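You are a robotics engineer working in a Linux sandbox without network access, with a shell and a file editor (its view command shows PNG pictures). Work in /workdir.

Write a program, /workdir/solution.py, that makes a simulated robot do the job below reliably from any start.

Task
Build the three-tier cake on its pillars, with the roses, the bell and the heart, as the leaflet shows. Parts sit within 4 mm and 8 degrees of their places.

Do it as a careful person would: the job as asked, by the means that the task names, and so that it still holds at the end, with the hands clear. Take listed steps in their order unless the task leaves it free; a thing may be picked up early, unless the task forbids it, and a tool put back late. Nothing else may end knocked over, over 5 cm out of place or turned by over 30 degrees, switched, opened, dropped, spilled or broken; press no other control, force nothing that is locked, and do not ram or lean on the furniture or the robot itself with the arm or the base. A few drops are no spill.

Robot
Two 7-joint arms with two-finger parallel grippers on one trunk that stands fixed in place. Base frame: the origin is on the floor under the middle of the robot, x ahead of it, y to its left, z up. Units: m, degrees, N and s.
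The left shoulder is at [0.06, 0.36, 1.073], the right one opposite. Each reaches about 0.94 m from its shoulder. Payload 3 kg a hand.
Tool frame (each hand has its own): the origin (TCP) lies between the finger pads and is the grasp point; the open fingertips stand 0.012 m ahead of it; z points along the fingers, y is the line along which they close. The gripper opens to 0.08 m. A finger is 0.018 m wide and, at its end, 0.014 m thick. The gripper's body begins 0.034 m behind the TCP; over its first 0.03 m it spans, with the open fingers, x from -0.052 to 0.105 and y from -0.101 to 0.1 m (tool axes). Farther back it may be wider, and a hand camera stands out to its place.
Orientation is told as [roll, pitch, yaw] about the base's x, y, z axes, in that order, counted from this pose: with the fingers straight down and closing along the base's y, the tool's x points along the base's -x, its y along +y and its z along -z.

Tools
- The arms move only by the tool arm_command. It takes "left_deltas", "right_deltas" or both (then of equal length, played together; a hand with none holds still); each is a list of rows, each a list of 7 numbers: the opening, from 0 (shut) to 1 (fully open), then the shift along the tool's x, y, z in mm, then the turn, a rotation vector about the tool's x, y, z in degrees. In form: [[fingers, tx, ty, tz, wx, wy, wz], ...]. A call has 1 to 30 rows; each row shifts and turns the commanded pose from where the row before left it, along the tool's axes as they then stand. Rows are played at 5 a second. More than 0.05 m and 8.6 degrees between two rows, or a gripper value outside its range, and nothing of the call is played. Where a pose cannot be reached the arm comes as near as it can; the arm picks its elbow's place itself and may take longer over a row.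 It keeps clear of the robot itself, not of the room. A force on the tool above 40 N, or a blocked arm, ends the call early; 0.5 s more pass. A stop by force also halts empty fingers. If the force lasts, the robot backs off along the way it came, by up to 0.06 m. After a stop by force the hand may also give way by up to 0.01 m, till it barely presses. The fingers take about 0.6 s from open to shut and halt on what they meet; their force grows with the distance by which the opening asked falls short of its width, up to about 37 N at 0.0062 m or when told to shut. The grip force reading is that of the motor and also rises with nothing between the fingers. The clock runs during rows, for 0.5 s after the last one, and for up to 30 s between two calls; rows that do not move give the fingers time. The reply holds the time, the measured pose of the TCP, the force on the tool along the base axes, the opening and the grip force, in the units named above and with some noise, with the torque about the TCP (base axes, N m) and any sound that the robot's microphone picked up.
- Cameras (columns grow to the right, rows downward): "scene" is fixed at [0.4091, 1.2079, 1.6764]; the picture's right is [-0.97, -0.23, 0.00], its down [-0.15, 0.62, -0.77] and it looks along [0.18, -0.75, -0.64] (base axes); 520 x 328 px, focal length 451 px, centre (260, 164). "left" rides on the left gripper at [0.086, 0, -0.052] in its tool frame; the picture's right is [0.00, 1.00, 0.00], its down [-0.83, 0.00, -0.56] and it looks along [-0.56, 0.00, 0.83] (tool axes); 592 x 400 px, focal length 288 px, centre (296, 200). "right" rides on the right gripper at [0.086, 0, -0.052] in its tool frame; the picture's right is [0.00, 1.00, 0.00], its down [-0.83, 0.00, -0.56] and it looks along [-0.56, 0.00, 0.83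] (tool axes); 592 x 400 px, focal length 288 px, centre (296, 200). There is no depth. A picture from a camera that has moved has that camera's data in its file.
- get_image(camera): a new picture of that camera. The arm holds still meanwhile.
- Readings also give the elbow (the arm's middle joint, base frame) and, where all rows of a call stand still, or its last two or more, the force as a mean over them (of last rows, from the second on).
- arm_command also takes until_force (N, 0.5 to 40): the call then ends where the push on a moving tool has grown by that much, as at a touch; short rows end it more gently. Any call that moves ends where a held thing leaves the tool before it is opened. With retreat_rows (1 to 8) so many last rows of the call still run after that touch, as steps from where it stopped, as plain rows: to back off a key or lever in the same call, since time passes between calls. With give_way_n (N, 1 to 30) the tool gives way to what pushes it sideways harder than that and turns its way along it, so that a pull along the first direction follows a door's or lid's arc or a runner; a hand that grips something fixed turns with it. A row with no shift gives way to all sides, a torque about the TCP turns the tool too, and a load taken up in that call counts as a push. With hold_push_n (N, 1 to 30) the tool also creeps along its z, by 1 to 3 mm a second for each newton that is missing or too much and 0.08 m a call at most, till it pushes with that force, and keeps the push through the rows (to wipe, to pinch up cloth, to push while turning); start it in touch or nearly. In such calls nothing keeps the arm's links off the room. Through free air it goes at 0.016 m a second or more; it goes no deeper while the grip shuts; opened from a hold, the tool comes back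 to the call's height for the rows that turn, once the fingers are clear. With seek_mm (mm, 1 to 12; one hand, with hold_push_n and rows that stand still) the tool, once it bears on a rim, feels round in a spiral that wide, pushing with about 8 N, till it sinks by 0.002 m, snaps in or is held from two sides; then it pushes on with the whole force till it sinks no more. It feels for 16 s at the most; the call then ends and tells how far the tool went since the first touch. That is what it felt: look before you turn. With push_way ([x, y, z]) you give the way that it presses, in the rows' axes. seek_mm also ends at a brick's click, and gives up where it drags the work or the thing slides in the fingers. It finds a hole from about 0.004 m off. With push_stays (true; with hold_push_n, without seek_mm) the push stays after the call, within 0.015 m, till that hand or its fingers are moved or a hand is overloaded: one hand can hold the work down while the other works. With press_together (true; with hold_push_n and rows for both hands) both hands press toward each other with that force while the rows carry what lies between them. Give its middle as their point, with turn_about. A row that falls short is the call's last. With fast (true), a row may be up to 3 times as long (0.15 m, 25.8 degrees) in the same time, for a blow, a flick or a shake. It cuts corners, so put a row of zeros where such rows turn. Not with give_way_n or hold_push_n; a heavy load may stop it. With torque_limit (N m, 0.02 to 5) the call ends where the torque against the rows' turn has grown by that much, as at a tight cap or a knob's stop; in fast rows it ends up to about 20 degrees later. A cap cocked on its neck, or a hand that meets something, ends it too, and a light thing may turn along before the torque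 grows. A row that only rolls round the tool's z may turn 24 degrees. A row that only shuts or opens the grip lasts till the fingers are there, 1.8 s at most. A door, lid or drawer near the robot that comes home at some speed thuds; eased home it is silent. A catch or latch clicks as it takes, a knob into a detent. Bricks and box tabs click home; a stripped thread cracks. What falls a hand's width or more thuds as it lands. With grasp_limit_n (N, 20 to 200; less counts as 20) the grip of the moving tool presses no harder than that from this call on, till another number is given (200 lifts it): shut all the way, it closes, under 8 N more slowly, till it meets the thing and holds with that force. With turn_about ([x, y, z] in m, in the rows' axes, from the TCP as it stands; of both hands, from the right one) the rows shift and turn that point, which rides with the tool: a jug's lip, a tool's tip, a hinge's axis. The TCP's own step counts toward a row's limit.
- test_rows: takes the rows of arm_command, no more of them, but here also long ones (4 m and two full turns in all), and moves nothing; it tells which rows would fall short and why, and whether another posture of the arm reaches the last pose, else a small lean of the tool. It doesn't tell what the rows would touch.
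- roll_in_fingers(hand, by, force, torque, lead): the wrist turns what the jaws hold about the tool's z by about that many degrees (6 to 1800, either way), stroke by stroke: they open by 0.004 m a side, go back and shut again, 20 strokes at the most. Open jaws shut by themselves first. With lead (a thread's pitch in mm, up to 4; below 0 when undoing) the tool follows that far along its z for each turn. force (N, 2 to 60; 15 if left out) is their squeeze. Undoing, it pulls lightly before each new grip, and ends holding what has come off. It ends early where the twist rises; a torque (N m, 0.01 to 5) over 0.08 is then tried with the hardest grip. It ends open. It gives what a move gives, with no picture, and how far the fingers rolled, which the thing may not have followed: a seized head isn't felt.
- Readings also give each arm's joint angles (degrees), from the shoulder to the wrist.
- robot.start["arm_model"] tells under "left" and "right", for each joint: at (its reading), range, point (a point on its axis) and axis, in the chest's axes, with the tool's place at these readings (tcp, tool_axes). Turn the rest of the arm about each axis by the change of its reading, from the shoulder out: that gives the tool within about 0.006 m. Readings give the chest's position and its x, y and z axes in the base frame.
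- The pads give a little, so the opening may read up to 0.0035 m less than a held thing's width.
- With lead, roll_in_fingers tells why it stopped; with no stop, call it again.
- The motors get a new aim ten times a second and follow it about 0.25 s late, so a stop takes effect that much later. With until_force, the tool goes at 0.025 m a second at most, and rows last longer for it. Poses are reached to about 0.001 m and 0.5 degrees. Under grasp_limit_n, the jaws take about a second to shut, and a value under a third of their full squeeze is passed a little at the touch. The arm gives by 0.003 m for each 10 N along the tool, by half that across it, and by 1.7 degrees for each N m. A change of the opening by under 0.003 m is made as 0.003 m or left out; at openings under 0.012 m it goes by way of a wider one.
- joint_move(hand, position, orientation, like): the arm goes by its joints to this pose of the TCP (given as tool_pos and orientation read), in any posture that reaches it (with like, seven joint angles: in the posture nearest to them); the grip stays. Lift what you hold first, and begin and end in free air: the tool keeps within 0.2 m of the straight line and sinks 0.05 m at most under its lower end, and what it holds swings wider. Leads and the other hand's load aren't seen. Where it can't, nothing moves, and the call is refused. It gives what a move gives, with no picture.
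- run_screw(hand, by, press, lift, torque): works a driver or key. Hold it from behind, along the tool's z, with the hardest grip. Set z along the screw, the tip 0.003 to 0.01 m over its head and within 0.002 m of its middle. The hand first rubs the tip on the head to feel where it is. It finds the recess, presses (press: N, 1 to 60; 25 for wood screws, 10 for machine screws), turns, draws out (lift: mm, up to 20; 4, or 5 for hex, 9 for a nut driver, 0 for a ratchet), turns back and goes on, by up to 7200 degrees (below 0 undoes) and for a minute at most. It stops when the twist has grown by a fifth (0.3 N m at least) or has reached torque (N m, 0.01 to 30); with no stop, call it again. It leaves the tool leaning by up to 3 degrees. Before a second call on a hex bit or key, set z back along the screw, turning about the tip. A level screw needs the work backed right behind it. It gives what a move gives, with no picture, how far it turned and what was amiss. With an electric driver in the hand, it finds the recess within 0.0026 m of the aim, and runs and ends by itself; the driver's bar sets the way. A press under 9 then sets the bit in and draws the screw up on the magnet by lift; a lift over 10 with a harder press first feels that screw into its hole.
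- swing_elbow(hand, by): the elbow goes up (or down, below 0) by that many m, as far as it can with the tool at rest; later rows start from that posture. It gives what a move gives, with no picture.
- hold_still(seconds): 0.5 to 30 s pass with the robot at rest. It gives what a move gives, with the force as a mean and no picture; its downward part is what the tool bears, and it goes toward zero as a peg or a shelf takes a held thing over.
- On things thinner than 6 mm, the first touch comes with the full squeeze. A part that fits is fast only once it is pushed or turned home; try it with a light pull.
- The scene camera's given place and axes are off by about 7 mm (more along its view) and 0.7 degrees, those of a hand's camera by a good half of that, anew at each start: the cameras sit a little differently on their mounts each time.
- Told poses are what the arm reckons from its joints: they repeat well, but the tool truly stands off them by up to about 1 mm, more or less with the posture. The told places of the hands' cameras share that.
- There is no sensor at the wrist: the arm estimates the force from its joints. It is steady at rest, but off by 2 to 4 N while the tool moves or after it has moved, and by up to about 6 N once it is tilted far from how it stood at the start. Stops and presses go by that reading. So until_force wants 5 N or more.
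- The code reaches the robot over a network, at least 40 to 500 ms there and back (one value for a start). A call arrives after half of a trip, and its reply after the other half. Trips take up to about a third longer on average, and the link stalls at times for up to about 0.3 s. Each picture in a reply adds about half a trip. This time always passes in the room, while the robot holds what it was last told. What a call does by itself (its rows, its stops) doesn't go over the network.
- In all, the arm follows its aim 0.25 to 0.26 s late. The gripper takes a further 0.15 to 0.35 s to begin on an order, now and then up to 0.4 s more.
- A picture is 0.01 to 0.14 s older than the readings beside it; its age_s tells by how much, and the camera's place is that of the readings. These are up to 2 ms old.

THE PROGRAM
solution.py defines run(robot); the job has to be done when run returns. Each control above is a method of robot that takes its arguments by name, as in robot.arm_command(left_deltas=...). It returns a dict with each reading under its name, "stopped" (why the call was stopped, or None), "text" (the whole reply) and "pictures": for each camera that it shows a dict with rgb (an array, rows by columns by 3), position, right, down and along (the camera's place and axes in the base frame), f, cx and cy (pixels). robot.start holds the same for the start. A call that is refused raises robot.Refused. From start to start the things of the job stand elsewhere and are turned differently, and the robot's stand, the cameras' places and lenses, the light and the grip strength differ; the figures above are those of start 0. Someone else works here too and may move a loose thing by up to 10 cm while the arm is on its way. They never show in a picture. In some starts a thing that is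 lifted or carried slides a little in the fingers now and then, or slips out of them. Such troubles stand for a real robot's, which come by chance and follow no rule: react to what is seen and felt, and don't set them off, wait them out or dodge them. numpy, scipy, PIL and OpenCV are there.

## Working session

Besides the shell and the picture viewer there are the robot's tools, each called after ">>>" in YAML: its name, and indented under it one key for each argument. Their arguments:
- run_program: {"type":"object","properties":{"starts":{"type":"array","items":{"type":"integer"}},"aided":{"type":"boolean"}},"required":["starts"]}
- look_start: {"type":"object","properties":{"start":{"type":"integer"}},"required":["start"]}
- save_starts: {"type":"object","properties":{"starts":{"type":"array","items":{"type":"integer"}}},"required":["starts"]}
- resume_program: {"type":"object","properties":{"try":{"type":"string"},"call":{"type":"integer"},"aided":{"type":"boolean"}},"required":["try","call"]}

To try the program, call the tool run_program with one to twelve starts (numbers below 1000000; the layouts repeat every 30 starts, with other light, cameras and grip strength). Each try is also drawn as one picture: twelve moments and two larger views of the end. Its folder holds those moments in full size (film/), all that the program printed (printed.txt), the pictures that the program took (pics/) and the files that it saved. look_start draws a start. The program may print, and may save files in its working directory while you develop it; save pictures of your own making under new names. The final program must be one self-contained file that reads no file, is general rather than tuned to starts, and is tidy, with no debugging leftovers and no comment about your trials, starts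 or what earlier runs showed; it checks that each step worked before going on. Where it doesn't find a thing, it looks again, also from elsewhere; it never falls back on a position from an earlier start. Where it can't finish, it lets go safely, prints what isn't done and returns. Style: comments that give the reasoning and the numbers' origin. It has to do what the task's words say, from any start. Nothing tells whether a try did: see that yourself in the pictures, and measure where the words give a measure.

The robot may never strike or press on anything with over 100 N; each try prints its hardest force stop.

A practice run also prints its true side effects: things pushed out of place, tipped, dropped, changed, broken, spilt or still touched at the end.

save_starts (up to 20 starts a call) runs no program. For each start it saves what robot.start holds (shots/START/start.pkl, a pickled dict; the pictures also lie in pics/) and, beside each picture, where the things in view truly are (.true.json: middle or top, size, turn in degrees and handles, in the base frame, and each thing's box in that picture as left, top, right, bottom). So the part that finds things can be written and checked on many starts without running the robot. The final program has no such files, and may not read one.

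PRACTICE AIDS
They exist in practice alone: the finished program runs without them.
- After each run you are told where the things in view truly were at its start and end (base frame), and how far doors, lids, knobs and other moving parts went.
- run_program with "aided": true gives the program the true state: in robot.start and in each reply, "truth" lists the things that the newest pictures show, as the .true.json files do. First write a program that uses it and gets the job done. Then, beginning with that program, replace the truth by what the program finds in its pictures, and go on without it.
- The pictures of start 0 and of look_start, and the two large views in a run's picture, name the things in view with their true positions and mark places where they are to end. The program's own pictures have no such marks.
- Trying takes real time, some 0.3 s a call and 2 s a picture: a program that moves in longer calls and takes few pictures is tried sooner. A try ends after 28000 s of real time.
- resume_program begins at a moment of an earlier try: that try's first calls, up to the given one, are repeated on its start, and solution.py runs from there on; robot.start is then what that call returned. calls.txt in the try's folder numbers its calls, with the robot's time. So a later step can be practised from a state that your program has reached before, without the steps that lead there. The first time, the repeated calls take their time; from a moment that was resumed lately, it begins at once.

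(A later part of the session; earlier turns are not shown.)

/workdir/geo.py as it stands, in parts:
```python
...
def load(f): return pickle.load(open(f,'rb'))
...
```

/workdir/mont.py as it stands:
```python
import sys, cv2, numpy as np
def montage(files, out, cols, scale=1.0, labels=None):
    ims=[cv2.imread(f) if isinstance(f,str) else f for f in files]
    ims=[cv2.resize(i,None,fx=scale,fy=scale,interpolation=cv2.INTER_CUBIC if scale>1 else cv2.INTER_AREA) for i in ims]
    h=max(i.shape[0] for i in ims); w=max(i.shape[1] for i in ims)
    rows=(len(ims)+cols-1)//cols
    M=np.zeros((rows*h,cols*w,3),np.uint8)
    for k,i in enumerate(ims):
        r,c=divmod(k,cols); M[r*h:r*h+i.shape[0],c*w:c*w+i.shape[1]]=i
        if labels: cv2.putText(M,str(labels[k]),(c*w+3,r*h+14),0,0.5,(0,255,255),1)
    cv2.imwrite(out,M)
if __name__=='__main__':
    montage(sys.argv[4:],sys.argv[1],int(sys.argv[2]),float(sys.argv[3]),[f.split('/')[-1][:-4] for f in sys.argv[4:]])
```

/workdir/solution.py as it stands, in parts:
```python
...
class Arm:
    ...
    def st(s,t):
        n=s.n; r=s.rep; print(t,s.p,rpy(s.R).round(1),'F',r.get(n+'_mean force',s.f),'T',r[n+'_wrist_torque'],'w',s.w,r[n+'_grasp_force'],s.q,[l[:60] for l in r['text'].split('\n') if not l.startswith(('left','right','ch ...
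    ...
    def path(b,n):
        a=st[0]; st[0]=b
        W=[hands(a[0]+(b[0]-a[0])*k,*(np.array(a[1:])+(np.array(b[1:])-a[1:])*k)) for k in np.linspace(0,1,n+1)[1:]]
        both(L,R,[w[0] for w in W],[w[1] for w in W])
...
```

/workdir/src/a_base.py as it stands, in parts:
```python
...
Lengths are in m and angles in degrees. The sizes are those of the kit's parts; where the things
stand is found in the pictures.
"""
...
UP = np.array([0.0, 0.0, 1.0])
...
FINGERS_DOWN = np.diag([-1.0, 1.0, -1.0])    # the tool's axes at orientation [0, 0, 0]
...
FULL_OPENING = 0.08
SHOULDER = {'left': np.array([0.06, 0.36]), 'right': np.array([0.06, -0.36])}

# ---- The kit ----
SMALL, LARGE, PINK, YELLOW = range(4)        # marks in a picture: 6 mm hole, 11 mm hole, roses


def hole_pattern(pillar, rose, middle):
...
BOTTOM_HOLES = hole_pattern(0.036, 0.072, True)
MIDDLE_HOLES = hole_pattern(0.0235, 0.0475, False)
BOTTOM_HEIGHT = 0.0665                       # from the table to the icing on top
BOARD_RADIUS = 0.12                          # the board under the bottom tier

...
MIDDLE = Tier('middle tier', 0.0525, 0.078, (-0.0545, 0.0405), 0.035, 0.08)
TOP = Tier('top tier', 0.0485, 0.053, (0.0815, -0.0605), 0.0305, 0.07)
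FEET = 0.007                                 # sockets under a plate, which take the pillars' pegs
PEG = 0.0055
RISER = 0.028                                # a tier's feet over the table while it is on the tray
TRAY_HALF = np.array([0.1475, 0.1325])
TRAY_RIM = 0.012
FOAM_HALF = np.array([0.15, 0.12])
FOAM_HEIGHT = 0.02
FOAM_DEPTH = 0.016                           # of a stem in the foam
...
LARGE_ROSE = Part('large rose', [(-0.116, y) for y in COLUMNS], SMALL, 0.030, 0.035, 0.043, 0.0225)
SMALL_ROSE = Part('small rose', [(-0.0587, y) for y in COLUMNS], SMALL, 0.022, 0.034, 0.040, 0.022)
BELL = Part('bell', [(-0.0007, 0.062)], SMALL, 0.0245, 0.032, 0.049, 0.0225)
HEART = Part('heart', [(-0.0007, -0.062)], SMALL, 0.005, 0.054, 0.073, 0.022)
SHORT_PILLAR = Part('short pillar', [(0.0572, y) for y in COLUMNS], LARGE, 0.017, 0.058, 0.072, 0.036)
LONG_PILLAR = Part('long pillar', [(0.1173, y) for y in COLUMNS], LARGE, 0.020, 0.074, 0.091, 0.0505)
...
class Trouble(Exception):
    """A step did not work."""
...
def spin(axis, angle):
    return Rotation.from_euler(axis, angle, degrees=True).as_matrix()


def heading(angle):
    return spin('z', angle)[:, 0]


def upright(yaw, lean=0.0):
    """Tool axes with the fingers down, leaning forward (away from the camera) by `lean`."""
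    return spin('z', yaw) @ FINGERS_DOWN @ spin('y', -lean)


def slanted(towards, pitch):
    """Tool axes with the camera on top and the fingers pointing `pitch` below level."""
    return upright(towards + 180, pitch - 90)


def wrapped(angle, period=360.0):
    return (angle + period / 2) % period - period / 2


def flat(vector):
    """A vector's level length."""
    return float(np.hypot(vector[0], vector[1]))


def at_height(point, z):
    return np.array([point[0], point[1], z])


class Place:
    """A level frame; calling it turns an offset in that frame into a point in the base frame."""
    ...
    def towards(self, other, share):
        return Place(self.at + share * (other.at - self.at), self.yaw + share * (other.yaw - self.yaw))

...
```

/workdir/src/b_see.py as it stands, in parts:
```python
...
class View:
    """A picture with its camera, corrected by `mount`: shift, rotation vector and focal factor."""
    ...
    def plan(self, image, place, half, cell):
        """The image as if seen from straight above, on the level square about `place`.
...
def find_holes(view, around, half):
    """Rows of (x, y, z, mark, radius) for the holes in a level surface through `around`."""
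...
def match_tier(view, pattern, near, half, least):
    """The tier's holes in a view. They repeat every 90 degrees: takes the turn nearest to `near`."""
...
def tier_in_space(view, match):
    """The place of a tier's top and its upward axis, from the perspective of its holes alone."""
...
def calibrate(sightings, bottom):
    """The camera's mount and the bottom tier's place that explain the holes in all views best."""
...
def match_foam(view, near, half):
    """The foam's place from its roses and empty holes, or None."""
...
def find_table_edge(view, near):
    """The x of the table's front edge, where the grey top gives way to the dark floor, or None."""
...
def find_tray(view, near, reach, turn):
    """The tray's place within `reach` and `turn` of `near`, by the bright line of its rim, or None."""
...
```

```bash
cd /workdir && cat > src/c_move.py <<'E'
# ---------------------------------------------------------------- moving

class Hand:
    """One arm. A pose is (point, axes); every move is reckoned from the measured pose, so that
    the same move made again takes out what the joints' friction left over."""

    def __init__(self, robot, name):
        self.robot, self.name = robot, name
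        self.opening = FULL_OPENING
        self.read(robot.start)
        self.first_posture = robot.start[f'{name}_joint angles']

    def read(self, reply):
        self.at = np.array(reply[f'{self.name}_tool_pos'])
        self.axes = Rotation.from_euler('xyz', reply[f'{self.name}_orientation'], degrees=True) \
            .as_matrix() @ FINGERS_DOWN
        self.width = reply[f'{self.name}_width']
        self.force = np.array(reply[f'{self.name}_force'])

    def yaw(self):
        """The turn about the vertical, within the wrist's range of about -210 to 150."""
        return wrapped(np.degrees(np.arctan2(-self.axes[0, 1], self.axes[1, 1])) + 30) - 30

    def rows(self, poses, step, turn=8.0):
        """Rows through the poses, each at most `step` long and turning by at most `turn`."""
        at, axes, rows = self.at, self.axes, []
        for point, goal in poses:
            rotation = Rotation.from_matrix(axes.T @ goal).as_rotvec(degrees=True)
            count = int(np.ceil(max(np.linalg.norm(point - at) / step, np.linalg.norm(rotation) / turn, 1)))
            for _ in range(count):
                shift = axes.T @ (point - at) * 1000 / count
                rows.append([float(v) for v in (self.opening / FULL_OPENING, *shift, *rotation / count)])
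                axes = axes @ Rotation.from_rotvec(rotation / count, degrees=True).as_matrix()
            at = point
        return rows

    def play(self, rows, **options):
        """Returns why the rows were stopped, or None."""
        for first in range(0, len(rows), 30):
            reply = self.robot.arm_command(**{f'{self.name}_deltas': rows[first:first + 30]}, **options)
            self.read(reply)
            if reply['stopped']:
                return reply['stopped']
        return None

    def is_at(self, pose, slack=0.006):
        turn = Rotation.from_matrix(self.axes.T @ pose[1]).magnitude()
        return np.linalg.norm(self.at - pose[0]) < slack and turn < np.radians(4)

    def move(self, *poses, step=0.04):
        stopped = self.play(self.rows(poses, step))
        if stopped or not self.is_at(poses[-1]):
            raise Trouble(f'the {self.name} hand did not get to {poses[-1][0].round(3)} ({stopped})')

    def shift(self, offset, step=0.04):
        self.move((self.at + offset, self.axes), step=step)

    def settle(self, pose):
        for _ in range(3):
            if self.is_at(pose, 0.0004):
                return
            self.move(pose)

    def feel(self, pose, step, force=6):
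        """Moves to the pose unless something is in the way; says whether it got there.

        The force is only estimated from the joints, so a stop counts once it comes again on the spot.
        """
        for _ in range(4):
            before = self.at
            if not self.play(self.rows([pose], step), until_force=force):
                break
            if np.linalg.norm(self.at - before) < 0.0015 or np.linalg.norm(self.force) > 1.5 * force:
                break
        return self.is_at(pose, 0.0015)

    def grip(self, opening, **options):
        self.opening = min(opening, FULL_OPENING)
        self.play([[self.opening / FULL_OPENING, 0, 0, 0, 0, 0, 0]], **options)

    def swing(self, pose, posture):
        """Goes to the pose by the joints, into the posture nearest to the one given."""
        orientation = Rotation.from_matrix(pose[1] @ FINGERS_DOWN).as_euler('xyz', degrees=True)
        self.read(self.robot.joint_move(hand=self.name, position=pose[0].tolist(),
                                        orientation=orientation.tolist(), like=list(posture)))
        if not self.is_at(pose):
            raise Trouble(f'the {self.name} arm did not swing to {pose[0].round(3)}')


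def reach(point):
    return flat(point[:2] - SHOULDER['left'])


def within_reach(point):
    """The point, drawn in to where the left hand can still point straight down."""
    return at_height(SHOULDER['left'] + (point[:2] - SHOULDER['left']) * min(1, UPRIGHT_REACH / reach(point)),
                     point[2])


def lean_for(*points):
    """Each degree of lean draws the wrist, 0.21 m behind the fingers, in by 3.7 mm."""
    return float(np.clip((max(map(reach, points)) - UPRIGHT_REACH) / 0.0037, 0, 18))


class Cradle:
    """The open fingers of both hands under a tier's plate: four slopes that its rim rests on.

    The hands point down by 40 degrees; any flatter, and their bodies would strike the tray.
    """
    PITCH = 40
    UNDER = 0.008    # how far each fingertip reaches in under the rim

    def __init__(self, hands, tier, turns):
        self.hands, self.tier, self.turns = hands, tier, turns
        # The fingertip's upper corner, 12 mm ahead of the TCP and 9 mm beside it, seen from the side.
        ahead, _, above = spin('y', self.PITCH) @ [0.012, 0, 0.009]
        self.out = np.sqrt(tier.plate ** 2 - (tier.opening / 2) ** 2) + ahead - self.UNDER
        self.height = FEET - above - self.UNDER * np.tan(np.radians(self.PITCH))

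    def poses(self, feet, back=0.0):
        """Both hands' poses when the tier's feet are at that place, or drawn back from there."""
        poses = []
        for turn in self.turns:
            axes = slanted(feet.yaw + turn, self.PITCH)
            poses.append((feet(z=self.height) - self.out * heading(feet.yaw + turn) - back * axes[:, 2], axes))
        return poses

    def follow(self, steps):
        """Plays one row for each pair of poses."""
        left, right = (hand.rows([pair[i] for pair in steps], 1, 180) for i, hand in enumerate(self.hands))
        for first in range(0, len(steps), 30):
            reply = self.hands[0].robot.arm_command(left_deltas=left[first:first + 30],
                                                    right_deltas=right[first:first + 30])
            for hand in self.hands:
                hand.read(reply)
            if reply['stopped']:
                break
        if not all(hand.is_at(pose) for hand, pose in zip(self.hands, steps[-1])):
            raise Trouble(f'the hands did not follow with the {self.tier.name} ({reply["stopped"]})')

    def carry(self, start, goal, step):
        """From one place to another, gathering and losing speed softly."""
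        count = int(np.ceil(np.pi / 2 * np.linalg.norm(goal.at - start.at) / step)) + 1
        shares = (1 - np.cos(np.linspace(0, np.pi, count + 1)[1:])) / 2
        self.follow([self.poses(start.towards(goal, share)) for share in shares])
        return goal

    def slide(self, feet, start, end, step):
        """Along the fingers, from being drawn back by `start` to being drawn back by `end`."""
        count = int(np.ceil(abs(end - start) / step))
        self.follow([self.poses(feet, back) for back in np.linspace(start, end, count + 1)[1:]])


def plan_foam_drag(foam, cake, edge):
    """Which front rose to draw the foam by, and where to, so that the farthest pillar is nearest.

    A slab that is drawn by one point trails like a cart, with its axle about 0.14 m behind.
    """
    def plane(point):
        return complex(point[0], point[1])

    shifts = (np.arange(-0.25, 0.05, 0.004)[:, None] + 1j * np.arange(-0.1, 0.2, 0.004)).ravel()
    room = min(0.015, foam.gap(FOAM_HALF, cake) - BOARD_RADIUS - 0.001)
    best = (np.inf, None, None)
    for slot in LARGE_ROSE.slots:
        start, arm = plane(foam(*slot)), -plane(slot) / abs(plane(slot))
        axle, allowed = start + 0.14 * arm * np.exp(1j * np.radians(foam.yaw)), True
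        for share in np.linspace(0.05, 1, 20):
            grip = start + share * shifts
            axle = grip + 0.14 * (axle - grip) / abs(axle - grip)
            turn = (axle - grip) / 0.14 / arm
            centre = grip - turn * plane(slot)
            board = (plane(cake) - centre) / turn
            gap = np.hypot(*np.maximum(abs(np.array([board.real, board.imag])) - FOAM_HALF[:, None], 0))
            allowed &= (gap - BOARD_RADIUS > room) & (centre.real > edge + OVERHANG_MARGIN)
        far = abs(centre + turn * plane(LONG_PILLAR.slots[-1]) - plane(SHOULDER['left']))
        # The less it has to turn, the less the guess about the axle matters.
        cost = np.where(allowed, far + 0.1 * abs(np.angle(turn) - np.radians(foam.yaw)), np.inf)
        if cost.min() < best[0]:
            best = (cost.min(), slot, shifts[cost.argmin()])
    if best[1] is None:
        raise Trouble('there is no room to draw the foam nearer')
    return best[1], np.array([best[2].real, best[2].imag, 0])


def clear_of_cake(tray, cake):
    """The tray's place, shifted to the left until it is 10 mm from the cake's board."""
    while tray.gap(TRAY_HALF, cake) < BOARD_RADIUS + 0.01:
        tray = Place(tray.at + [0, 0.001, 0], tray.yaw)
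    return tray


E
cat > src/d_job.py <<'E'
# ---------------------------------------------------------------- the job

class Job:
    def __init__(self, robot):
        self.robot = robot
        self.left, self.right = Hand(robot, 'left'), Hand(robot, 'right')
        self.mount = np.zeros(7)
        self.table = 0.74        # a usual height to begin the search with; survey() measures it
        self.edge = None
        self.cake = None         # the top of the highest tier that is in its place
        self.holes = BOTTOM_HOLES
        self.foam = self.foam_home = None
        self.tray = self.tray_home = None
        self.hanging = 0.012     # how far the fingers, or the part in them, reach below the TCP

    # ---- looking ----

    def look(self):
        return View(self.robot.get_image(camera='left')['pictures']['left'], self.mount)

    def travel(self, point, axes):
        """Takes the left hand there over everything on the table."""
        left = self.left
        tallest = self.cake.at[2] + LONG_PILLAR.top - LONG_PILLAR.depth if self.cake else 0
        height = max(tallest + 0.02 + self.hanging, point[2])
        poses = [(at_height(left.at, height), left.axes)] if left.at[2] < height - 0.005 else []
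        yaw = wrapped(np.degrees(np.arctan2(-axes[0, 1], axes[1, 1])) + 30) - 30
        if abs(yaw - left.yaw()) > 150:    # the short way round might lead past the wrist's stop
            poses.append((at_height((left.at + point) / 2, height), upright((yaw + left.yaw()) / 2)))
        if point[2] < height:
            poses.append((at_height(point, height), axes))
        left.move(*poses, (point, axes))

    def locate(self, name, near, offset, find):
        """Finds a thing from `offset` in its own frame; failing that, from higher up and aside."""
        detours = [(-0.06, 0, 0.1), (-0.08, 0.15, 0.14), (-0.08, -0.15, 0.14), (-0.16, 0, 0.14)]
        detour = None
        for _ in range(9):
            point = near(*offset) + (detour or 0.0)
            self.travel(within_reach(at_height(point, min(point[2], 1.15))), upright(wrapped(near.yaw, 180)))
            place = find(self.look(), near)
            if place is None:
                if not detours:
                    break
                detour = detours.pop(0)
            elif detour is None and flat(place.at - near.at) < 0.03:
                return place
            else:
                near, detour = place, None
        raise Trouble(f'the {name} was not found')

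    def locate_tier(self, name, near, pattern):
        def find(view, near):
            match = match_tier(view, pattern, near, 0.3, 5)
            return match and match.place
        return self.locate(name, near, (0, 0, 0.12), find)

    def locate_foam(self):
        def find(view, near):
            match = match_foam(view, near, 0.3)
            return match and match.place
        self.foam = self.locate('foam', self.foam, (-0.06, 0, 0.15), find)

    def locate_tray(self):
        self.tray = self.locate('tray', self.tray, (-0.1, 0, 0.27),
                                lambda view, near: find_tray(view, near, 0.11, 30))

    def survey(self):
        """Finds the bottom tier, and uses its holes to learn how the left camera really sits."""
        self.right.move((RIGHT_PARK, upright(0)))
        guess = Place(at_height(self.left.at + [0.1, 0, 0], self.table + BOTTOM_HEIGHT), 0)
        self.cake = self.locate_tier('bottom tier', guess, BOTTOM_HOLES)
        for _ in range(3):
            sightings = []
            # Turns about two different axes tell the camera's shift from its tilt.
            for yaw, lean, distance in ((0, -8, 0.1), (70, 0, 0.11), (50, 28, 0.1), (0, 30, 0.15),
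                                        (-50, 28, 0.1), (-80, 0, 0.11), (0, 0, 0.17)):
                axes = upright(yaw, lean)
                self.left.move((self.cake.at - distance * axes[:, 2], axes))
                view = self.look()
                match = match_tier(view, BOTTOM_HOLES, self.cake, 0.2, 5)
                if match:
                    sightings.append((view, match))
            if len(sightings) >= 5:
                mount, cake, error = calibrate(sightings, self.cake)
                if error < 1.5:
                    break
            self.cake = self.locate_tier('bottom tier', self.cake, BOTTOM_HOLES)
        else:
            raise Trouble('the camera could not be calibrated')
        self.mount, self.cake, self.table = mount, cake, cake.at[2] - BOTTOM_HEIGHT

        for ahead in (0.2, 0.3, 0.4):
            spot = at_height(cake.at - [ahead + 0.05, 0, 0], self.table)
            self.travel(spot + [0.03, 0, 0.2], upright(0, -30))
            self.edge = find_table_edge(self.look(), spot)
            if self.edge:
                break
        else:
            raise Trouble("the table's edge was not found")

        # The foam and the tray are looked for on either side of the cake.
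        self.foam = Place(at_height(cake.at - [0, 0.3, 0], self.table + FOAM_HEIGHT), 0)
        self.locate_foam()
        self.foam_home = self.foam

    # ---- the foam ----

    def draw_foam_near(self):
        """Draws the foam by a front rose until the left hand reaches all that stands in it."""
        left = self.left
        for _ in range(3):
            self.locate_foam()
            if reach(self.foam(*LONG_PILLAR.slots[-1])) < UPRIGHT_REACH + 0.06:
                return
            slot, shift = plan_foam_drag(self.foam, self.cake.at, self.edge)
            if self.grasp(LARGE_ROSE, slot, 0, lean_for(self.foam(*slot))):
                left.shift(shift, step=0.008)
                self.foam = Place(self.foam.at + shift, self.foam.yaw)
            self.let_go(LARGE_ROSE)
        raise Trouble('the foam could not be drawn near enough')

    def put_foam_back(self):
        """Pushes the foam home with both open fingers, which keeps it from turning."""
        left = self.left
        for _ in range(3):
            self.locate_foam()
            if flat(self.foam.at - self.foam_home.at) < 0.035 and abs(self.foam.yaw - self.foam_home.yaw) < 20:
                return
            # It stops 15 mm short, as the leaflet stands right behind its old place.
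            start, goal = self.foam, Place(self.foam_home(-0.015), self.foam_home.yaw)
            behind = (-FOAM_HALF[0] - 0.009, 0, -0.001)    # fingertips 7 mm over the table
            left.opening = FULL_OPENING
            self.travel(start(*behind) - 0.015 * heading(start.yaw) + 0.03 * UP, upright(start.yaw))
            if left.feel((left.at - 0.03 * UP, left.axes), 0.005):
                way = [start.towards(goal, share) for share in np.linspace(0, 1, 8)]
                left.move(*[(place(*behind), upright(place.yaw)) for place in way], step=0.008)
                left.shift(-0.01 * heading(goal.yaw))
                self.foam = goal
        raise Trouble('the foam is not back in its place')

    # ---- the small parts ----

    def grasp(self, part, slot, turn, lean):
        """Shuts the fingers on the part in the foam; says whether they hold it."""
        left = self.left
        pose = (self.foam(*slot, part.grip - FOAM_DEPTH), upright(self.foam.yaw + turn, lean))
        over = (pose[0] + UP * (part.top - part.grip + 0.02), pose[1])
        left.opening = part.width + 0.018
        height = self.foam.at[2] + LONG_PILLAR.top - FOAM_DEPTH + 0.035
        left.move((at_height(left.at, height), pose[1]), (at_height(pose[0], height), pose[1]), over)
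        left.settle(over)
        self.look()
        if not left.feel(pose, 0.005):
            return False
        left.settle(pose)
        left.grip(0, grasp_limit_n=20)    # the gentlest grip there is
        return abs(left.width - part.width) < 0.004

    def let_go(self, part):
        """Opens just enough to clear the part, but not its neighbours, and rises off it."""
        self.left.grip(part.width + 0.008)
        self.hanging = 0.012
        self.left.shift(UP * (part.top - part.grip + 0.03), step=0.015)

    def insert(self, part, hole, turn, lean):
        left = self.left
        axes = upright(self.cake.yaw + turn, lean)
        self.travel(self.cake(*hole, part.grip + 0.01), axes)
        left.settle((self.cake(*hole, part.grip + 0.01), axes))
        view = self.look()
        holes = find_holes(view, self.cake(*hole), 0.012)
        mouth = holes[0, :3] if len(holes) else self.cake(*hole)
        left.settle((mouth + UP * (part.grip + 0.003), axes))
        if left.feel((mouth + UP * (part.grip - 0.006), axes), 0.001, 5):
            # The last bit is left to its weight, and the fingertips stay 3 mm over the icing.
            left.feel((mouth + UP * max(part.grip - part.depth + 0.002, 0.015), axes), 0.004)
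        else:
            print('missed', part.name, hole)
        self.let_go(part)
        self.look()

    def set_part(self, part, slot, hole, pick_turn=0, place_turn=0):
        self.locate_foam()
        lean = lean_for(self.foam(*slot), self.cake(*hole))
        if not self.grasp(part, slot, pick_turn, lean):
            raise Trouble(f'no {part.name}')
        self.look()
        self.hanging = part.grip
        self.left.shift(UP * (FOAM_DEPTH + 0.014), step=0.006)
        self.look()
        self.insert(part, hole, place_turn, lean)

    def set_roses(self, part):
        for slot, hole in zip(part.slots, self.holes[4:8, :2]):
            self.set_part(part, slot, hole)

    def set_long_pillars(self):
        # Far holes first, so the camera never hangs over a pillar; and the pillar nearest to the
        # cake first, as the hand's body reaches over the cake while taking it.
        for slot, hole in zip(LONG_PILLAR.slots, self.holes[:4, :2]):
            self.set_part(LONG_PILLAR, slot, hole)

    def set_short_pillars(self):
        # Only along its diagonal is there room for the fingers between the small roses. At the
        # foam, 45 degrees keep the hand's body away from the middle tier.
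        for slot, hole in zip(SHORT_PILLAR.slots, self.holes[:4, :2]):
            self.set_part(SHORT_PILLAR, slot, hole, 45, -45 * np.sign(hole[0] * hole[1]))

    # ---- the tray ----

    def move_tray(self, goal, beside_middle):
        """Pinches the tray's front wall and slides it to `goal`, keeping clear of the cake."""
        def pinch(tray, lift=0.0):
            # While the middle tier is there, the wall is free only near its right end, and the
            # hand leans to lift its camera over the cake. Fingertips are 6 mm down the wall.
            axes = slanted(tray.yaw - 90, 65) if beside_middle else upright(tray.yaw - 90)
            return tray(0.0013 - TRAY_HALF[0], -0.1045 * beside_middle, 0.0065 + lift), axes

        left = self.left
        for _ in range(3):
            left.opening = 0.026
            self.travel(*pinch(self.tray, 0.025))
            if left.feel(pinch(self.tray), 0.005):
                left.grip(0, grasp_limit_n=200)
                if 0.001 < left.width < 0.006:
                    way = [clear_of_cake(self.tray.towards(goal, share), self.cake.at)
                           for share in np.linspace(0, 1, 17)[1:]]
                    left.move(*map(pinch, way), step=0.012)
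                    self.tray = way[-1]
                left.grip(0.026)
            left.shift(0.03 * UP)
            self.locate_tray()
            if flat(self.tray.at - goal.at) < 0.015 and abs(self.tray.yaw - goal.yaw) < 5:
                return
        raise Trouble('the tray could not be moved')

    def bring_tray(self, yaw, beside_middle):
        """Brings the tray as near to the right arm as the table's edge and the cake allow."""
        if self.tray is None:
            self.tray = Place(at_height(self.cake.at + [0, 0.32, 0], self.table + TRAY_RIM), 0)
        self.locate_tray()
        self.tray_home = self.tray_home or self.tray
        spot = Place([self.edge + OVERHANG_MARGIN, self.cake.at[1], self.tray.at[2]], yaw)
        self.move_tray(clear_of_cake(spot, self.cake.at), beside_middle)

    def put_tray_back(self):
        self.locate_tray()
        self.move_tray(self.tray_home, False)

    # ---- the upper tiers ----

    def sight_tier(self, tier, feet):
        """Where the left camera sees the feet of a tier that is expected at `feet`, and its tilt."""
        view, top = self.look(), Place(feet(z=tier.height), feet.yaw)
        if tier is MIDDLE:
            match = match_tier(view, MIDDLE_HOLES, top, 0.08, 4)
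            if match:
                top, axis = tier_in_space(view, match)
                return Place(top.at - tier.height * axis, top.yaw), np.degrees(np.arccos(axis[2]))
        else:
            holes = find_holes(view, top.at, 0.025)
            if len(holes) == 1:
                # Its one hole gives the distance by its size.
                hole = view.at + (holes[0, :3] - view.at) * 0.003 / holes[0, 4]
                return Place(hole - tier.height * UP, feet.yaw), 0.0
        raise Trouble(f'the {tier.name} is not where it should be')

    def locate_on_tray(self, tier):
        near = Place(at_height(self.tray(*tier.on_tray), self.table + RISER + tier.height), self.tray.yaw)
        if tier is MIDDLE:
            top = self.locate_tier(tier.name, near, MIDDLE_HOLES)
        else:
            top = self.locate_top(near)
        return Place(top(z=-tier.height), top.yaw)

    def locate_top(self, near):
        def find(view, near):
            holes = find_holes(view, near.at, 0.04)
            return Place(holes[0, :3], near.yaw) if len(holes) == 1 else None
        return self.locate(TOP.name, near, (0.02, 0, 0.07), find)

    def set_tier(self, tier, turns, postures):
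        hands = self.left, self.right
        cradle = Cradle(hands, tier, turns)
        self.cake = self.locate_tier('cake', self.cake, self.holes) if tier is MIDDLE else self.cake
        feet = self.locate_on_tray(tier)
        seat = Place(self.cake(z=tier.storey), self.cake.yaw)

        def raised(place, by):
            return Place(place(z=by), place.yaw)

        staging = cradle.poses(raised(feet, 0.08), 0.08)
        self.left.opening = self.right.opening = tier.opening
        self.travel(at_height(staging[0][0], 1.0), upright(feet.yaw + turns[0] + 180))
        self.left.swing(staging[0], postures[0])
        self.right.move((RIGHT_READY, upright(0)))
        self.right.swing(staging[1], postures[1])
        cradle.follow([cradle.poses(raised(feet, by), 0.08) for by in np.linspace(0.06, -0.003, 4)])
        cradle.slide(raised(feet, -0.003), 0.08, 0.025, 0.015)
        seen, _ = self.sight_tier(tier, feet)
        feet = Place(at_height(seen.at, feet.at[2]), seen.yaw)
        cradle.slide(raised(feet, -0.003), 0.025, 0, 0.005)
        self.sight_tier(tier, feet)
        here = cradle.carry(raised(feet, -0.003), raised(feet, 0.012), 0.002)
        self.sight_tier(tier, here)
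        high = raised(seat, PEG + 0.03)
        here = cradle.carry(here, Place(at_height(here.at, high.at[2]), here.yaw), 0.015)
        here = cradle.carry(here, high, 0.015)
        here = cradle.carry(here, raised(seat, PEG + 0.003), 0.006)
        for _ in range(3):
            seen, _ = self.sight_tier(tier, here)
            if flat(seen.at - seat.at) < 0.0006 and abs(seen.yaw - seat.yaw) < 0.7:
                break
            here = cradle.carry(here, Place(here.at + at_height(seat.at - seen.at, 0),
                                            here.yaw + seat.yaw - seen.yaw), 0.002)
        low = Place(at_height(here.at, seat.at[2] - 0.003), here.yaw)
        here = cradle.carry(here, low, 0.002)
        cradle.carry(here, here, 0.002)
        seen, tilt = self.sight_tier(tier, seat)
        print(tier.name, (seen.at - seat.at).round(4), round(tilt, 1))
        cradle.slide(here, 0, 0.03, 0.005)
        self.sight_tier(tier, seat)
        cradle.slide(here, 0.03, 0.15, 0.02)
        self.right.shift(0.05 * UP)
        self.right.swing((RIGHT_READY, upright(0)), self.right.first_posture)
        self.right.move((RIGHT_PARK, upright(0)))
        self.left.shift(0.05 * UP)
        self.left.swing((within_reach(self.left.at), upright(60)), self.left.first_posture)
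        self.cake = Place(seen(z=tier.height), seen.yaw)

    def set_middle_tier(self):
        self.bring_tray(35, True)
        self.set_tier(MIDDLE, (-98, 42), ([-41, 30, 9, 134, 72, 48, 22], [29, 80, 40, 66, -60, 9, -180]))
        self.holes = MIDDLE_HOLES
        self.cake = self.locate_tier(MIDDLE.name, self.cake, self.holes)

    def set_top_tier(self):
        turn = min(65, 66 - self.cake.yaw)
        self.cake = self.locate_tier(MIDDLE.name, self.cake, self.holes)
        self.bring_tray(15 - turn, False)
        self.set_tier(TOP, (turn - 145, turn), ([-12, 49, -5, 94, 40, 80, 25], [55, 76, -2, 51, -72, 18, -91]))
        self.cake = self.locate_top(self.cake)

    def steps(self):
        return [
            ('finding the bottom tier', self.survey),
            ('drawing the foam nearer', self.draw_foam_near),
            ('the bell', lambda: self.set_part(BELL, BELL.slots[0], (0, 0))),
            ('the large roses', lambda: self.set_roses(LARGE_ROSE)),
            ('the long pillars', self.set_long_pillars),
            ('the middle tier', self.set_middle_tier),
            ('the small roses', lambda: self.set_roses(SMALL_ROSE)),
            ('the short pillars', self.set_short_pillars),
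            ('the top tier', self.set_top_tier),
            ('the heart', lambda: self.set_part(HEART, HEART.slots[0], (0, 0), 90, 90)),
            ('putting the tray back', self.put_tray_back),
            ('putting the foam back', self.put_foam_back),
        ]


def run(robot):
    job = Job(robot)
    steps = job.steps()
    for index, (name, step) in enumerate(steps):
        try:
            step()
        except (Trouble, robot.Refused) as trouble:
            print(f'Stopped: {trouble}. Not done: ' + ', '.join(name for name, _ in steps[index:]))
            return
    job.travel(np.array([0.45, 0.3, 1.1]), upright(0))
    print('The cake is built.')
E
python3 - <<'E'
s=open('/workdir/src/a_base.py').read()
s=s.replace("""'right': np.array([0.06, -0.36])}
""","""'right': np.array([0.06, -0.36])}
UPRIGHT_REACH = 0.775                        # from a shoulder with the fingers down, 25 mm to spare
RIGHT_PARK = np.array([0.35, -0.45, 1.1])    # out of the left hand's way
RIGHT_READY = np.array([0.4, -0.1, 1.05])    # in free air before the table
OVERHANG_MARGIN = 0.06                       # a slab's middle stays this far behind the table's edge
""")
open('/workdir/src/a_base.py','w').write(s)
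E
cat > src/z_dev.py <<'E'


# ======== development hooks ========
import pickle as _pk, sys as _sys, traceback as _tb
_run = run
class _Spy:
    def __init__(s, robot):
        s._r = robot; s.start = robot.start; s.Refused = robot.Refused; s.log = []; s.n = 0; s.job = None
    def __getattr__(s, name):
        f = getattr(s._r, name)
        def call(**kw):
            s.n += 1
            fr = _sys._getframe(1); st = []
            while fr and fr.f_code.co_name != 'run':
                if fr.f_code.co_name not in ('<lambda>', 'play', 'call'): st.append(f'{fr.f_code.co_name}')
                fr = fr.f_back
            rep = f(**kw); j = s.job
            e = {k: v for k, v in rep.items() if k != 'pictures'}
            e.update(n=s.n, call=name, stack=st, kw=kw, pics={c: {k: v for k, v in p.items() if k != 'rgb'} for c, p in rep.get('pictures', {}).items()})
            if j:
                e['state'] = {k: ((v.at, v.yaw) if isinstance(v, Place) else v) for k, v in vars(j).items() if isinstance(v, (Place, float, np.ndarray, str, int))}
                e['hand'] = (j.left.at, j.left.axes, j.left.width)
                fr = _sys._getframe(1); e['loc'] = {}
                while fr and fr.f_code.co_name != 'run':
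                    for k in ('part', 'slot', 'hole', 'tier', 'lean'):
                        if k in fr.f_locals and k not in e['loc']:
                            v = fr.f_locals[k]; e['loc'][k] = v.name if hasattr(v, 'name') else v
                    fr = fr.f_back
            s.log.append(e)
            if rep.get('stopped'): print(' ', s.n, st[1:3], e.get('loc', {}).get('part', ''), rep['stopped'][:70], np.round(rep.get('left_force', 0)))
            return rep
        return call
_init = Job.__init__
def _newinit(s, robot):
    _init(s, robot); robot.job = s
Job.__init__ = _newinit
_steps = Job.steps
def _newsteps(s):
    steps = _steps(s)
    if _RESUME:
        for k, v in _RESUME[1].items(): setattr(s, k, Place(*v) if isinstance(v, tuple) else v)
        s.left.opening = min(s.left.width, 0.08); s.left.first_posture = [6, 7, 5, 120, 0, 53, 11]; s.right.first_posture = [6, -20, 7, 137, 3, 62, 11]
        steps = steps[_RESUME[0]:]
    def wrap(name, f):
        def g():
            s.step = name
            f()
        return name, g
    return [wrap(*x) for x in steps[:_LAST]]
Job.steps = _newsteps
def run(robot):
    spy = _Spy(robot)
    try: _run(spy)
    except Exception: print(_tb.format_exc()[-900:])
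    _pk.dump(spy.log, open('log.pkl', 'wb')); print('calls', spy.n)
E
cat > build.py <<'E'
"""build.py [final | last=N | resume=DIR:stepindex]"""
import sys,pickle,numpy as np
a=dict(x.split('=') if '=' in x else (x,1) for x in sys.argv[1:])
s=''.join(open(f'src/{n}.py').read() for n in ('a_base','b_see','c_move','d_job'))
open('core.py','w').write(s)
if 'final' not in a:
    res=None
    if 'resume' in a:
        d,k=a['resume'].split(':'); k=int(k); log=pickle.load(open(f'runs/{d}/log.pkl','rb'))
        names=list(dict.fromkeys(e['state']['step'] for e in log))
        i=[e['state']['step'] for e in log].index(names[k]); res=(k+int(a.get('off',0)),log[i]['state']); print('resume at call',log[i]['n']-1,names[k])
    s+=f"\nfrom numpy import array\n_RESUME={res!r}\n_LAST={a.get('last')}\n"+open('src/z_dev.py').read()
open('solution.py','w').write(s); compile(s,'s','exec')
E
cat > an.py <<'E'
import pickle,glob,os,cv2,numpy as np
from core import *
from mont import montage
np.set_printoptions(precision=4,suppress=True,linewidth=170)
def log(d):
    d=glob.glob(f'runs/{d}*')[0]; L=pickle.load(open(d+'/log.pkl','rb'))
    fs=sorted(glob.glob(d+'/pics/*.png'),key=lambda f:int(os.path.basename(f).split('_')[0])); P=[e for e in L if e['pics']]
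    for e,f in zip(P[::-1],fs[::-1]): e['file']=f
    return L
def view(e):
    c=list(e['pics'])[0]; return View(dict(e['pics'][c],rgb=cv2.imread(e['file'])[...,::-1].copy()),e['state']['mount'])
def pics(L,*keys): return [e for e in L if e['pics'] and all(k in e['stack'] for k in keys)]
def show(es,out='v/a.png',cols=4,sc=0.7,crop=None):
    ims=[cv2.imread(e['file'])[::-1,::-1].copy() for e in es]
    if crop: ims=[i[crop[0]:crop[1],crop[2]:crop[3]].copy() for i in ims]
    montage(ims,out,cols,sc,[str(e['n']) for e in es])
def truth(e,name): return [t for t in e.get('truth',[]) if name in t['name']]
E
python3 build.py && python3 - <<'E'
import sys; sys.path.insert(0,'/workdir')
from core import *
import pickle
lay=pickle.load(open('/workdir/lay.pkl','rb'))
for i in (0,1,15,21,25,27):
    s=pickle.load(open(f'/workdir/shots/{i}/start.pkl','rb')); f=match_foam(View(s['pictures']['right'],np.zeros(7)),Place([0.7,-0.1,0.76],0),0.3).place
    sl,sh=plan_foam_drag(f,np.array(lay[i]['C'][0]),0.516); print(i,f.at.round(3),round(f.yaw),sl,sh, reach(f(*LONG_PILLAR.slots[-1])+sh))
E
```

```text
0 [ 0.714 -0.106  0.76 ] 2 (-0.116, 0.031) [-0.13   0.064  0.   ] 0.8099519724122453
1 [ 0.718 -0.132  0.76 ] 9 (-0.116, 0.031) [-0.098  0.2    0.   ] 0.7815235464768772
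15 [ 0.71  -0.154  0.76 ] -4 (-0.116, 0.093) [-0.13   0.128  0.   ] 0.7964505491636065
21 [ 0.716 -0.105  0.76 ] 6 (-0.116, 0.031) [-0.094  0.2    0.   ] 0.7702505314920288
25 [ 0.717 -0.096  0.76 ] 0 (-0.116, -0.031) [-0.11  0.2   0.  ] 0.7506549706588465
27 [ 0.736 -0.097  0.76 ] -1 (-0.116, 0.031) [-0.15   0.088  0.   ] 0.7916590177099225
```

>>> run_program:
  starts: [0]
  aided: true

```text
start 0: the program ran to its end; ended at 424 s after 315 calls; force stops 0; side effects: none; picture: runs/022_start0/film.png
truly, at the start (base frame, m): bottom cake tier middle [0.716, 0.183, 0.773], turned -87.0 degrees; middle cake tier middle [0.647, 0.536, 0.794], turned -89.0 degrees; top cake tier middle [0.783, 0.438, 0.792], turned -89.0 degrees; large sugar rose middle [0.603, -0.013, 0.766], turned -89.0 degrees; small sugar rose middle [0.66, -0.011, 0.764], turned -89.0 degrees; short pillar middle [0.776, -0.008, 0.78], turned -89.0 degrees; long pillar middle [0.836, -0.007, 0.789], turned -89.0 degrees; large sugar rose middle [0.604, -0.075, 0.766], turned -89.0 degrees; small sugar rose middle [0.661, -0.073, 0.764], turned -89.0 degrees; short pillar middle [0.777, -0.07, 0.78], turned -89.0 degrees; long pillar middle [0.837, -0.069, 0.789], turned -89.0 degrees; large sugar rose middle [0.605, -0.137, 0.766], turned -89.0 degrees; small sugar rose middle [0.662, -0.135, 0.764], turned -89.0 degrees; short pillar middle [0.778, -0.132, 0.78], turned -89.0 degrees; long pillar middle [0.838, -0.131, 0.789], turned -89.0 degrees; large sugar rose middle [0.607, -0.199, 0.766], turned -89.0 degrees
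truly, at the end (base frame, m): bottom cake tier middle [0.716, 0.183, 0.773], turned -87.0 degrees; middle cake tier middle [0.508, 0.409, 0.794], turned -56.0 degrees; top cake tier middle [0.676, 0.402, 0.792], turned -56.0 degrees; large sugar rose middle [0.787, 0.187, 0.806], turned -86.0 degrees; small sugar rose middle [0.528, 0.039, 0.764], turned -95.0 degrees; short pillar middle [0.644, 0.028, 0.78], turned -95.0 degrees; long pillar middle [0.749, 0.221, 0.802], turned -87.0 degrees; large sugar rose middle [0.712, 0.255, 0.806], turned -81.0 degrees; small sugar rose middle [0.523, -0.023, 0.764], turned -95.0 degrees; short pillar middle [0.639, -0.034, 0.78], turned -95.0 degrees; long pillar middle [0.753, 0.149, 0.802], turned -87.0 degrees; large sugar rose middle [0.72, 0.111, 0.806], turned -87.0 degrees; small sugar rose middle [0.517, -0.085, 0.764], turned -95.0 degrees; short pillar middle [0.634, -0.096, 0.78], turned -95.0 degrees; long pillar middle [0.677, 0.217, 0.802], turned -86.0 degrees; large sugar rose middle [0.644, 0.179, 0.806], turned -86.0 degrees
  75 ['insert', 'set_part'] bell stopped in row 7 (left hand): the force on the tool changed by as much [-0.  0. -0.]
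  131 ['insert', 'set_part'] large rose stopped in row 9 (left hand): the force on the tool changed by as much [0. 0. 0.]
  132 ['insert', 'set_part'] large rose stopped in row 3 (left hand): the force on the tool changed by as much [0. 1. 0.]
missed large rose [0.    0.072]
  237 ['insert', 'set_part'] long pillar stopped in row 11 (left hand): the force on the tool changed by as muc [ 1.  0. -3.]
  238 ['insert', 'set_part'] long pillar stopped in row 3 (left hand): the force on the tool changed by as much [ 2.  0. -2.]
  291 ['insert', 'set_part'] long pillar stopped in row 5 (left hand): the force on the tool changed by as much [0. 2. 0.]
  292 ['insert', 'set_part'] long pillar stopped in row 2 (left hand): the force on the tool changed by as much [0. 3. 1.]
Stopped: the cake was not found. Not done: the middle tier, the small roses, the short pillars, the top tier, the heart, putting the tray back, putting the foam back
calls 315
```

```bash
cd /workdir && python3 - <<'E'
from an import *
L=log('022'); e=L[-1]; print(e['state'])
print(L[74]['text'][:600])
for e in pics(L,'insert'):
    if e['stack'][1]=='insert' and e['hand'][2]<0.032 and L[e['n']-2]['stack'][1]!='shift':
        v=view(e); c=Place(*e['state']['cake']); H=c(*e['loc']['hole']); h=find_holes(v,H,0.012)
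        print(e['n'],e['loc']['part'],round(e['loc']['lean']),e['hand'][2],'hole-pred',((h[0,:3]-H)*1000).round(1) if len(h) else None,(h[0,4]*1000).round(2) if len(h) else '', 'tcp-H',((e['hand'][0]-H)*1000).round(1),[(t['centre'],t['tilt']) for t in truth(e,e['loc']['part'].split()[-1]) if flat(t['centre']-H)<0.01])
show([e for e in pics(L,'set_part') if 'locate' not in e['stack']][:45],cols=15,sc=0.6,crop=(0,260,196,396))
E
```

```text
{'mount': array([-0.0027, -0.0045, -0.0055, -0.0046,  0.002 ,  0.0009,  0.0011]), 'table': np.float64(0.7400242837893256), 'edge': np.float64(0.511742760315023), 'cake': (array([0.7147, 0.1832, 0.8065]), 2.996579641109885), 'holes': array([[ 0.036,  0.036,  1.   ],
       [ 0.036, -0.036,  1.   ],
       [-0.036,  0.036,  1.   ],
       [-0.036, -0.036,  1.   ],
       [ 0.072,  0.   ,  0.   ],
       [ 0.   ,  0.072,  0.   ],
       [ 0.   , -0.072,  0.   ],
       [-0.072,  0.   ,  0.   ],
       [ 0.   ,  0.   ,  0.   ]]), 'foam': (array([ 0.578 , -0.0596,  0.76  ]), -5.244371283582485), 'foam_home': (array([ 0.72  , -0.1029,  0.76  ]), 1.0847679464484927), 'tray': (array([0.5642, 0.4029, 0.752 ]), 33.6), 'tray_home': (array([0.695 , 0.4965, 0.752 ]), 2.3999999999999995), 'hanging': 0.012, 'step': 'the middle tier'}
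clock: 95.8
left_tool_pos: [0.7143, 0.1835, 0.8354]
left_orientation: [0.2, -0.1, 3.0]
left_force: [-0.3, 0.3, -0.1]
left_wrist_torque: [-0.02, -0.1, 0.11]
left_width: 0.0244
left_grasp_force: 18.5
left_joint angles: [-8.4, 43.7, 27.2, 95.8, -25.9, 46.9, 33.3]
left_elbow: [0.3342, 0.362, 1.251]
right_tool_pos: [0.35, -0.4493, 1.1004]
right_orientation: [0.0, 0.0, 0.0]
right_force: [-1.2, 3.1, 1.0]
right_wrist_torque: [-0.34, -0.03, 0.03]
right_width: 0.0799
right_grasp_force: 0.1
right_joint angles: [-5.7, -47.8, -9.7, 155.1, -7.5, 72.5, -9.9]
right_elbow: [-0.12, -0.3559, 1.346]
left joints a
71 bell 0 0.0244 hole-pred [-0.6 -0.1 -0. ] 2.96 tcp-H [ 0.6  0.1 42.8] []
100 large rose 0 0.03 hole-pred [-0.3  0.3 -0. ] 2.96 tcp-H [ 0.2 -0.2 45.2] [([0.788, 0.187, 0.839], 2)]
127 large rose 0 0.03 hole-pred [-0.7 -0.2 -0. ] 3.0 tcp-H [-0.1 -0.3 45.1] [([0.712, 0.254, 0.839], 5)]
155 large rose 0 0.03 hole-pred [ 0.   0.2 -0. ] 2.95 tcp-H [ 0.6  0.2 45.3] [([0.72, 0.111, 0.838], 3)]
180 large rose 0 0.03 hole-pred [-0.3 -0.6 -0. ] 2.96 tcp-H [-0.1  0.5 44.9] [([0.644, 0.179, 0.838], 2)]
208 long pillar 0 0.02 hole-pred [-0.8 -0.1 -0. ] 5.47 tcp-H [ 0.5 -0.1 84.2] [([0.751, 0.221, 0.862], 0)]
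232 long pillar 0 0.02 hole-pred [ 0.   0.3 -0. ] 5.45 tcp-H [ 0.8 -0.3 84.7] [([0.753, 0.149, 0.863], 2)]
261 long pillar 2 0.02 hole-pred [-0.6 -0.4 -0. ] 5.35 tcp-H [-0.2 -0.1 84.2] [([0.677, 0.217, 0.862], 0)]
286 long pillar 11 0.02 hole-pred [-0.4 -0.4 -0. ] 5.47 tcp-H [-0.2 -0.6 83.9] []
```

View /workdir/v/a.png

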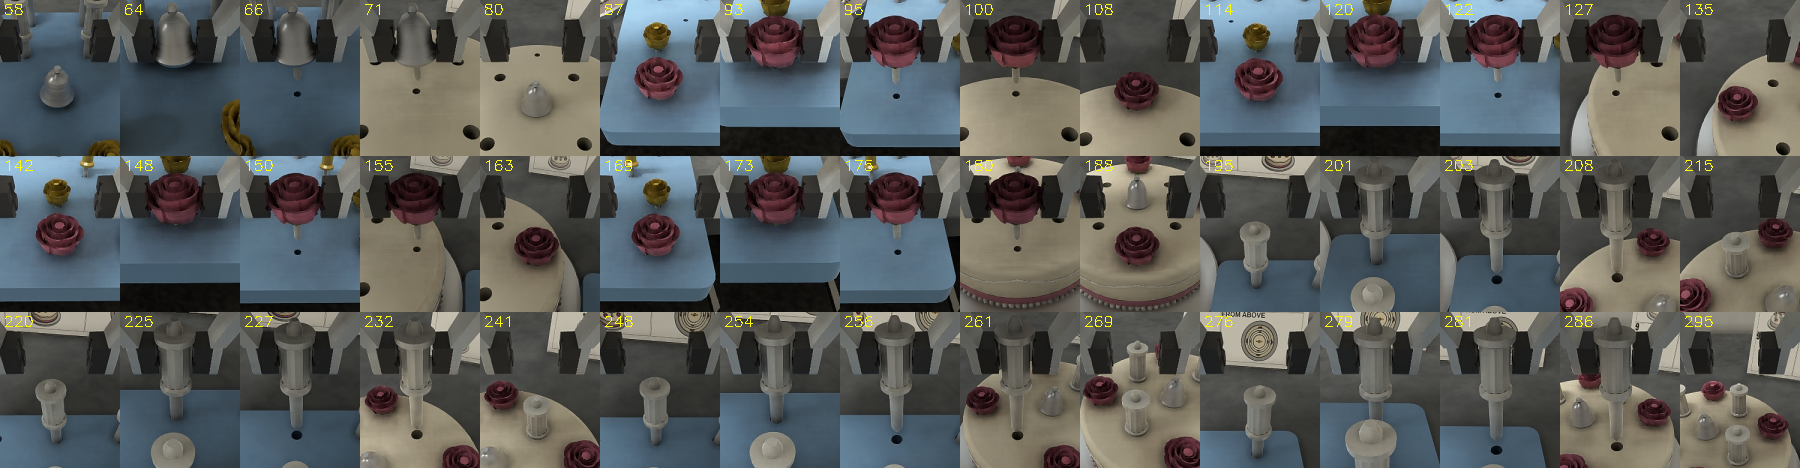

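```bash
cd /workdir && python3 - <<'E'
from an import *
L=log('022'); es=pics(L,'locate_tray'); ims=[]
for e in es[-2:]:
    v=view(e); M=truth(e,'middle')[0]; P=Place(M['centre'],M['yaw']+90); tc=Place(at_height(P(0.0545,-0.0405),0.752),P.yaw)
    im,g=v.plan(v.rgb[...,::-1].copy(),tc,0.18,0.0005); im=im[::-1,::-1].copy()
    for k in range(-180,181,10):
        cv2.line(im,(360+2*k,350),(360+2*k,360+(10 if k%50==0 else 0)),(0,0,255),1); cv2.line(im,(350,360+2*k),(360+(10 if k%50==0 else 0),360+2*k),(0,0,255),1)
    ims.append(im); print(e['n'],tc.at,tc.yaw)
montage(ims,'v/a.png',2,1,['a','b'])
E
```

```text
297 [0.7022 0.4965 0.752 ] 1.0
305 [0.5758 0.4059 0.752 ] 34.0
```

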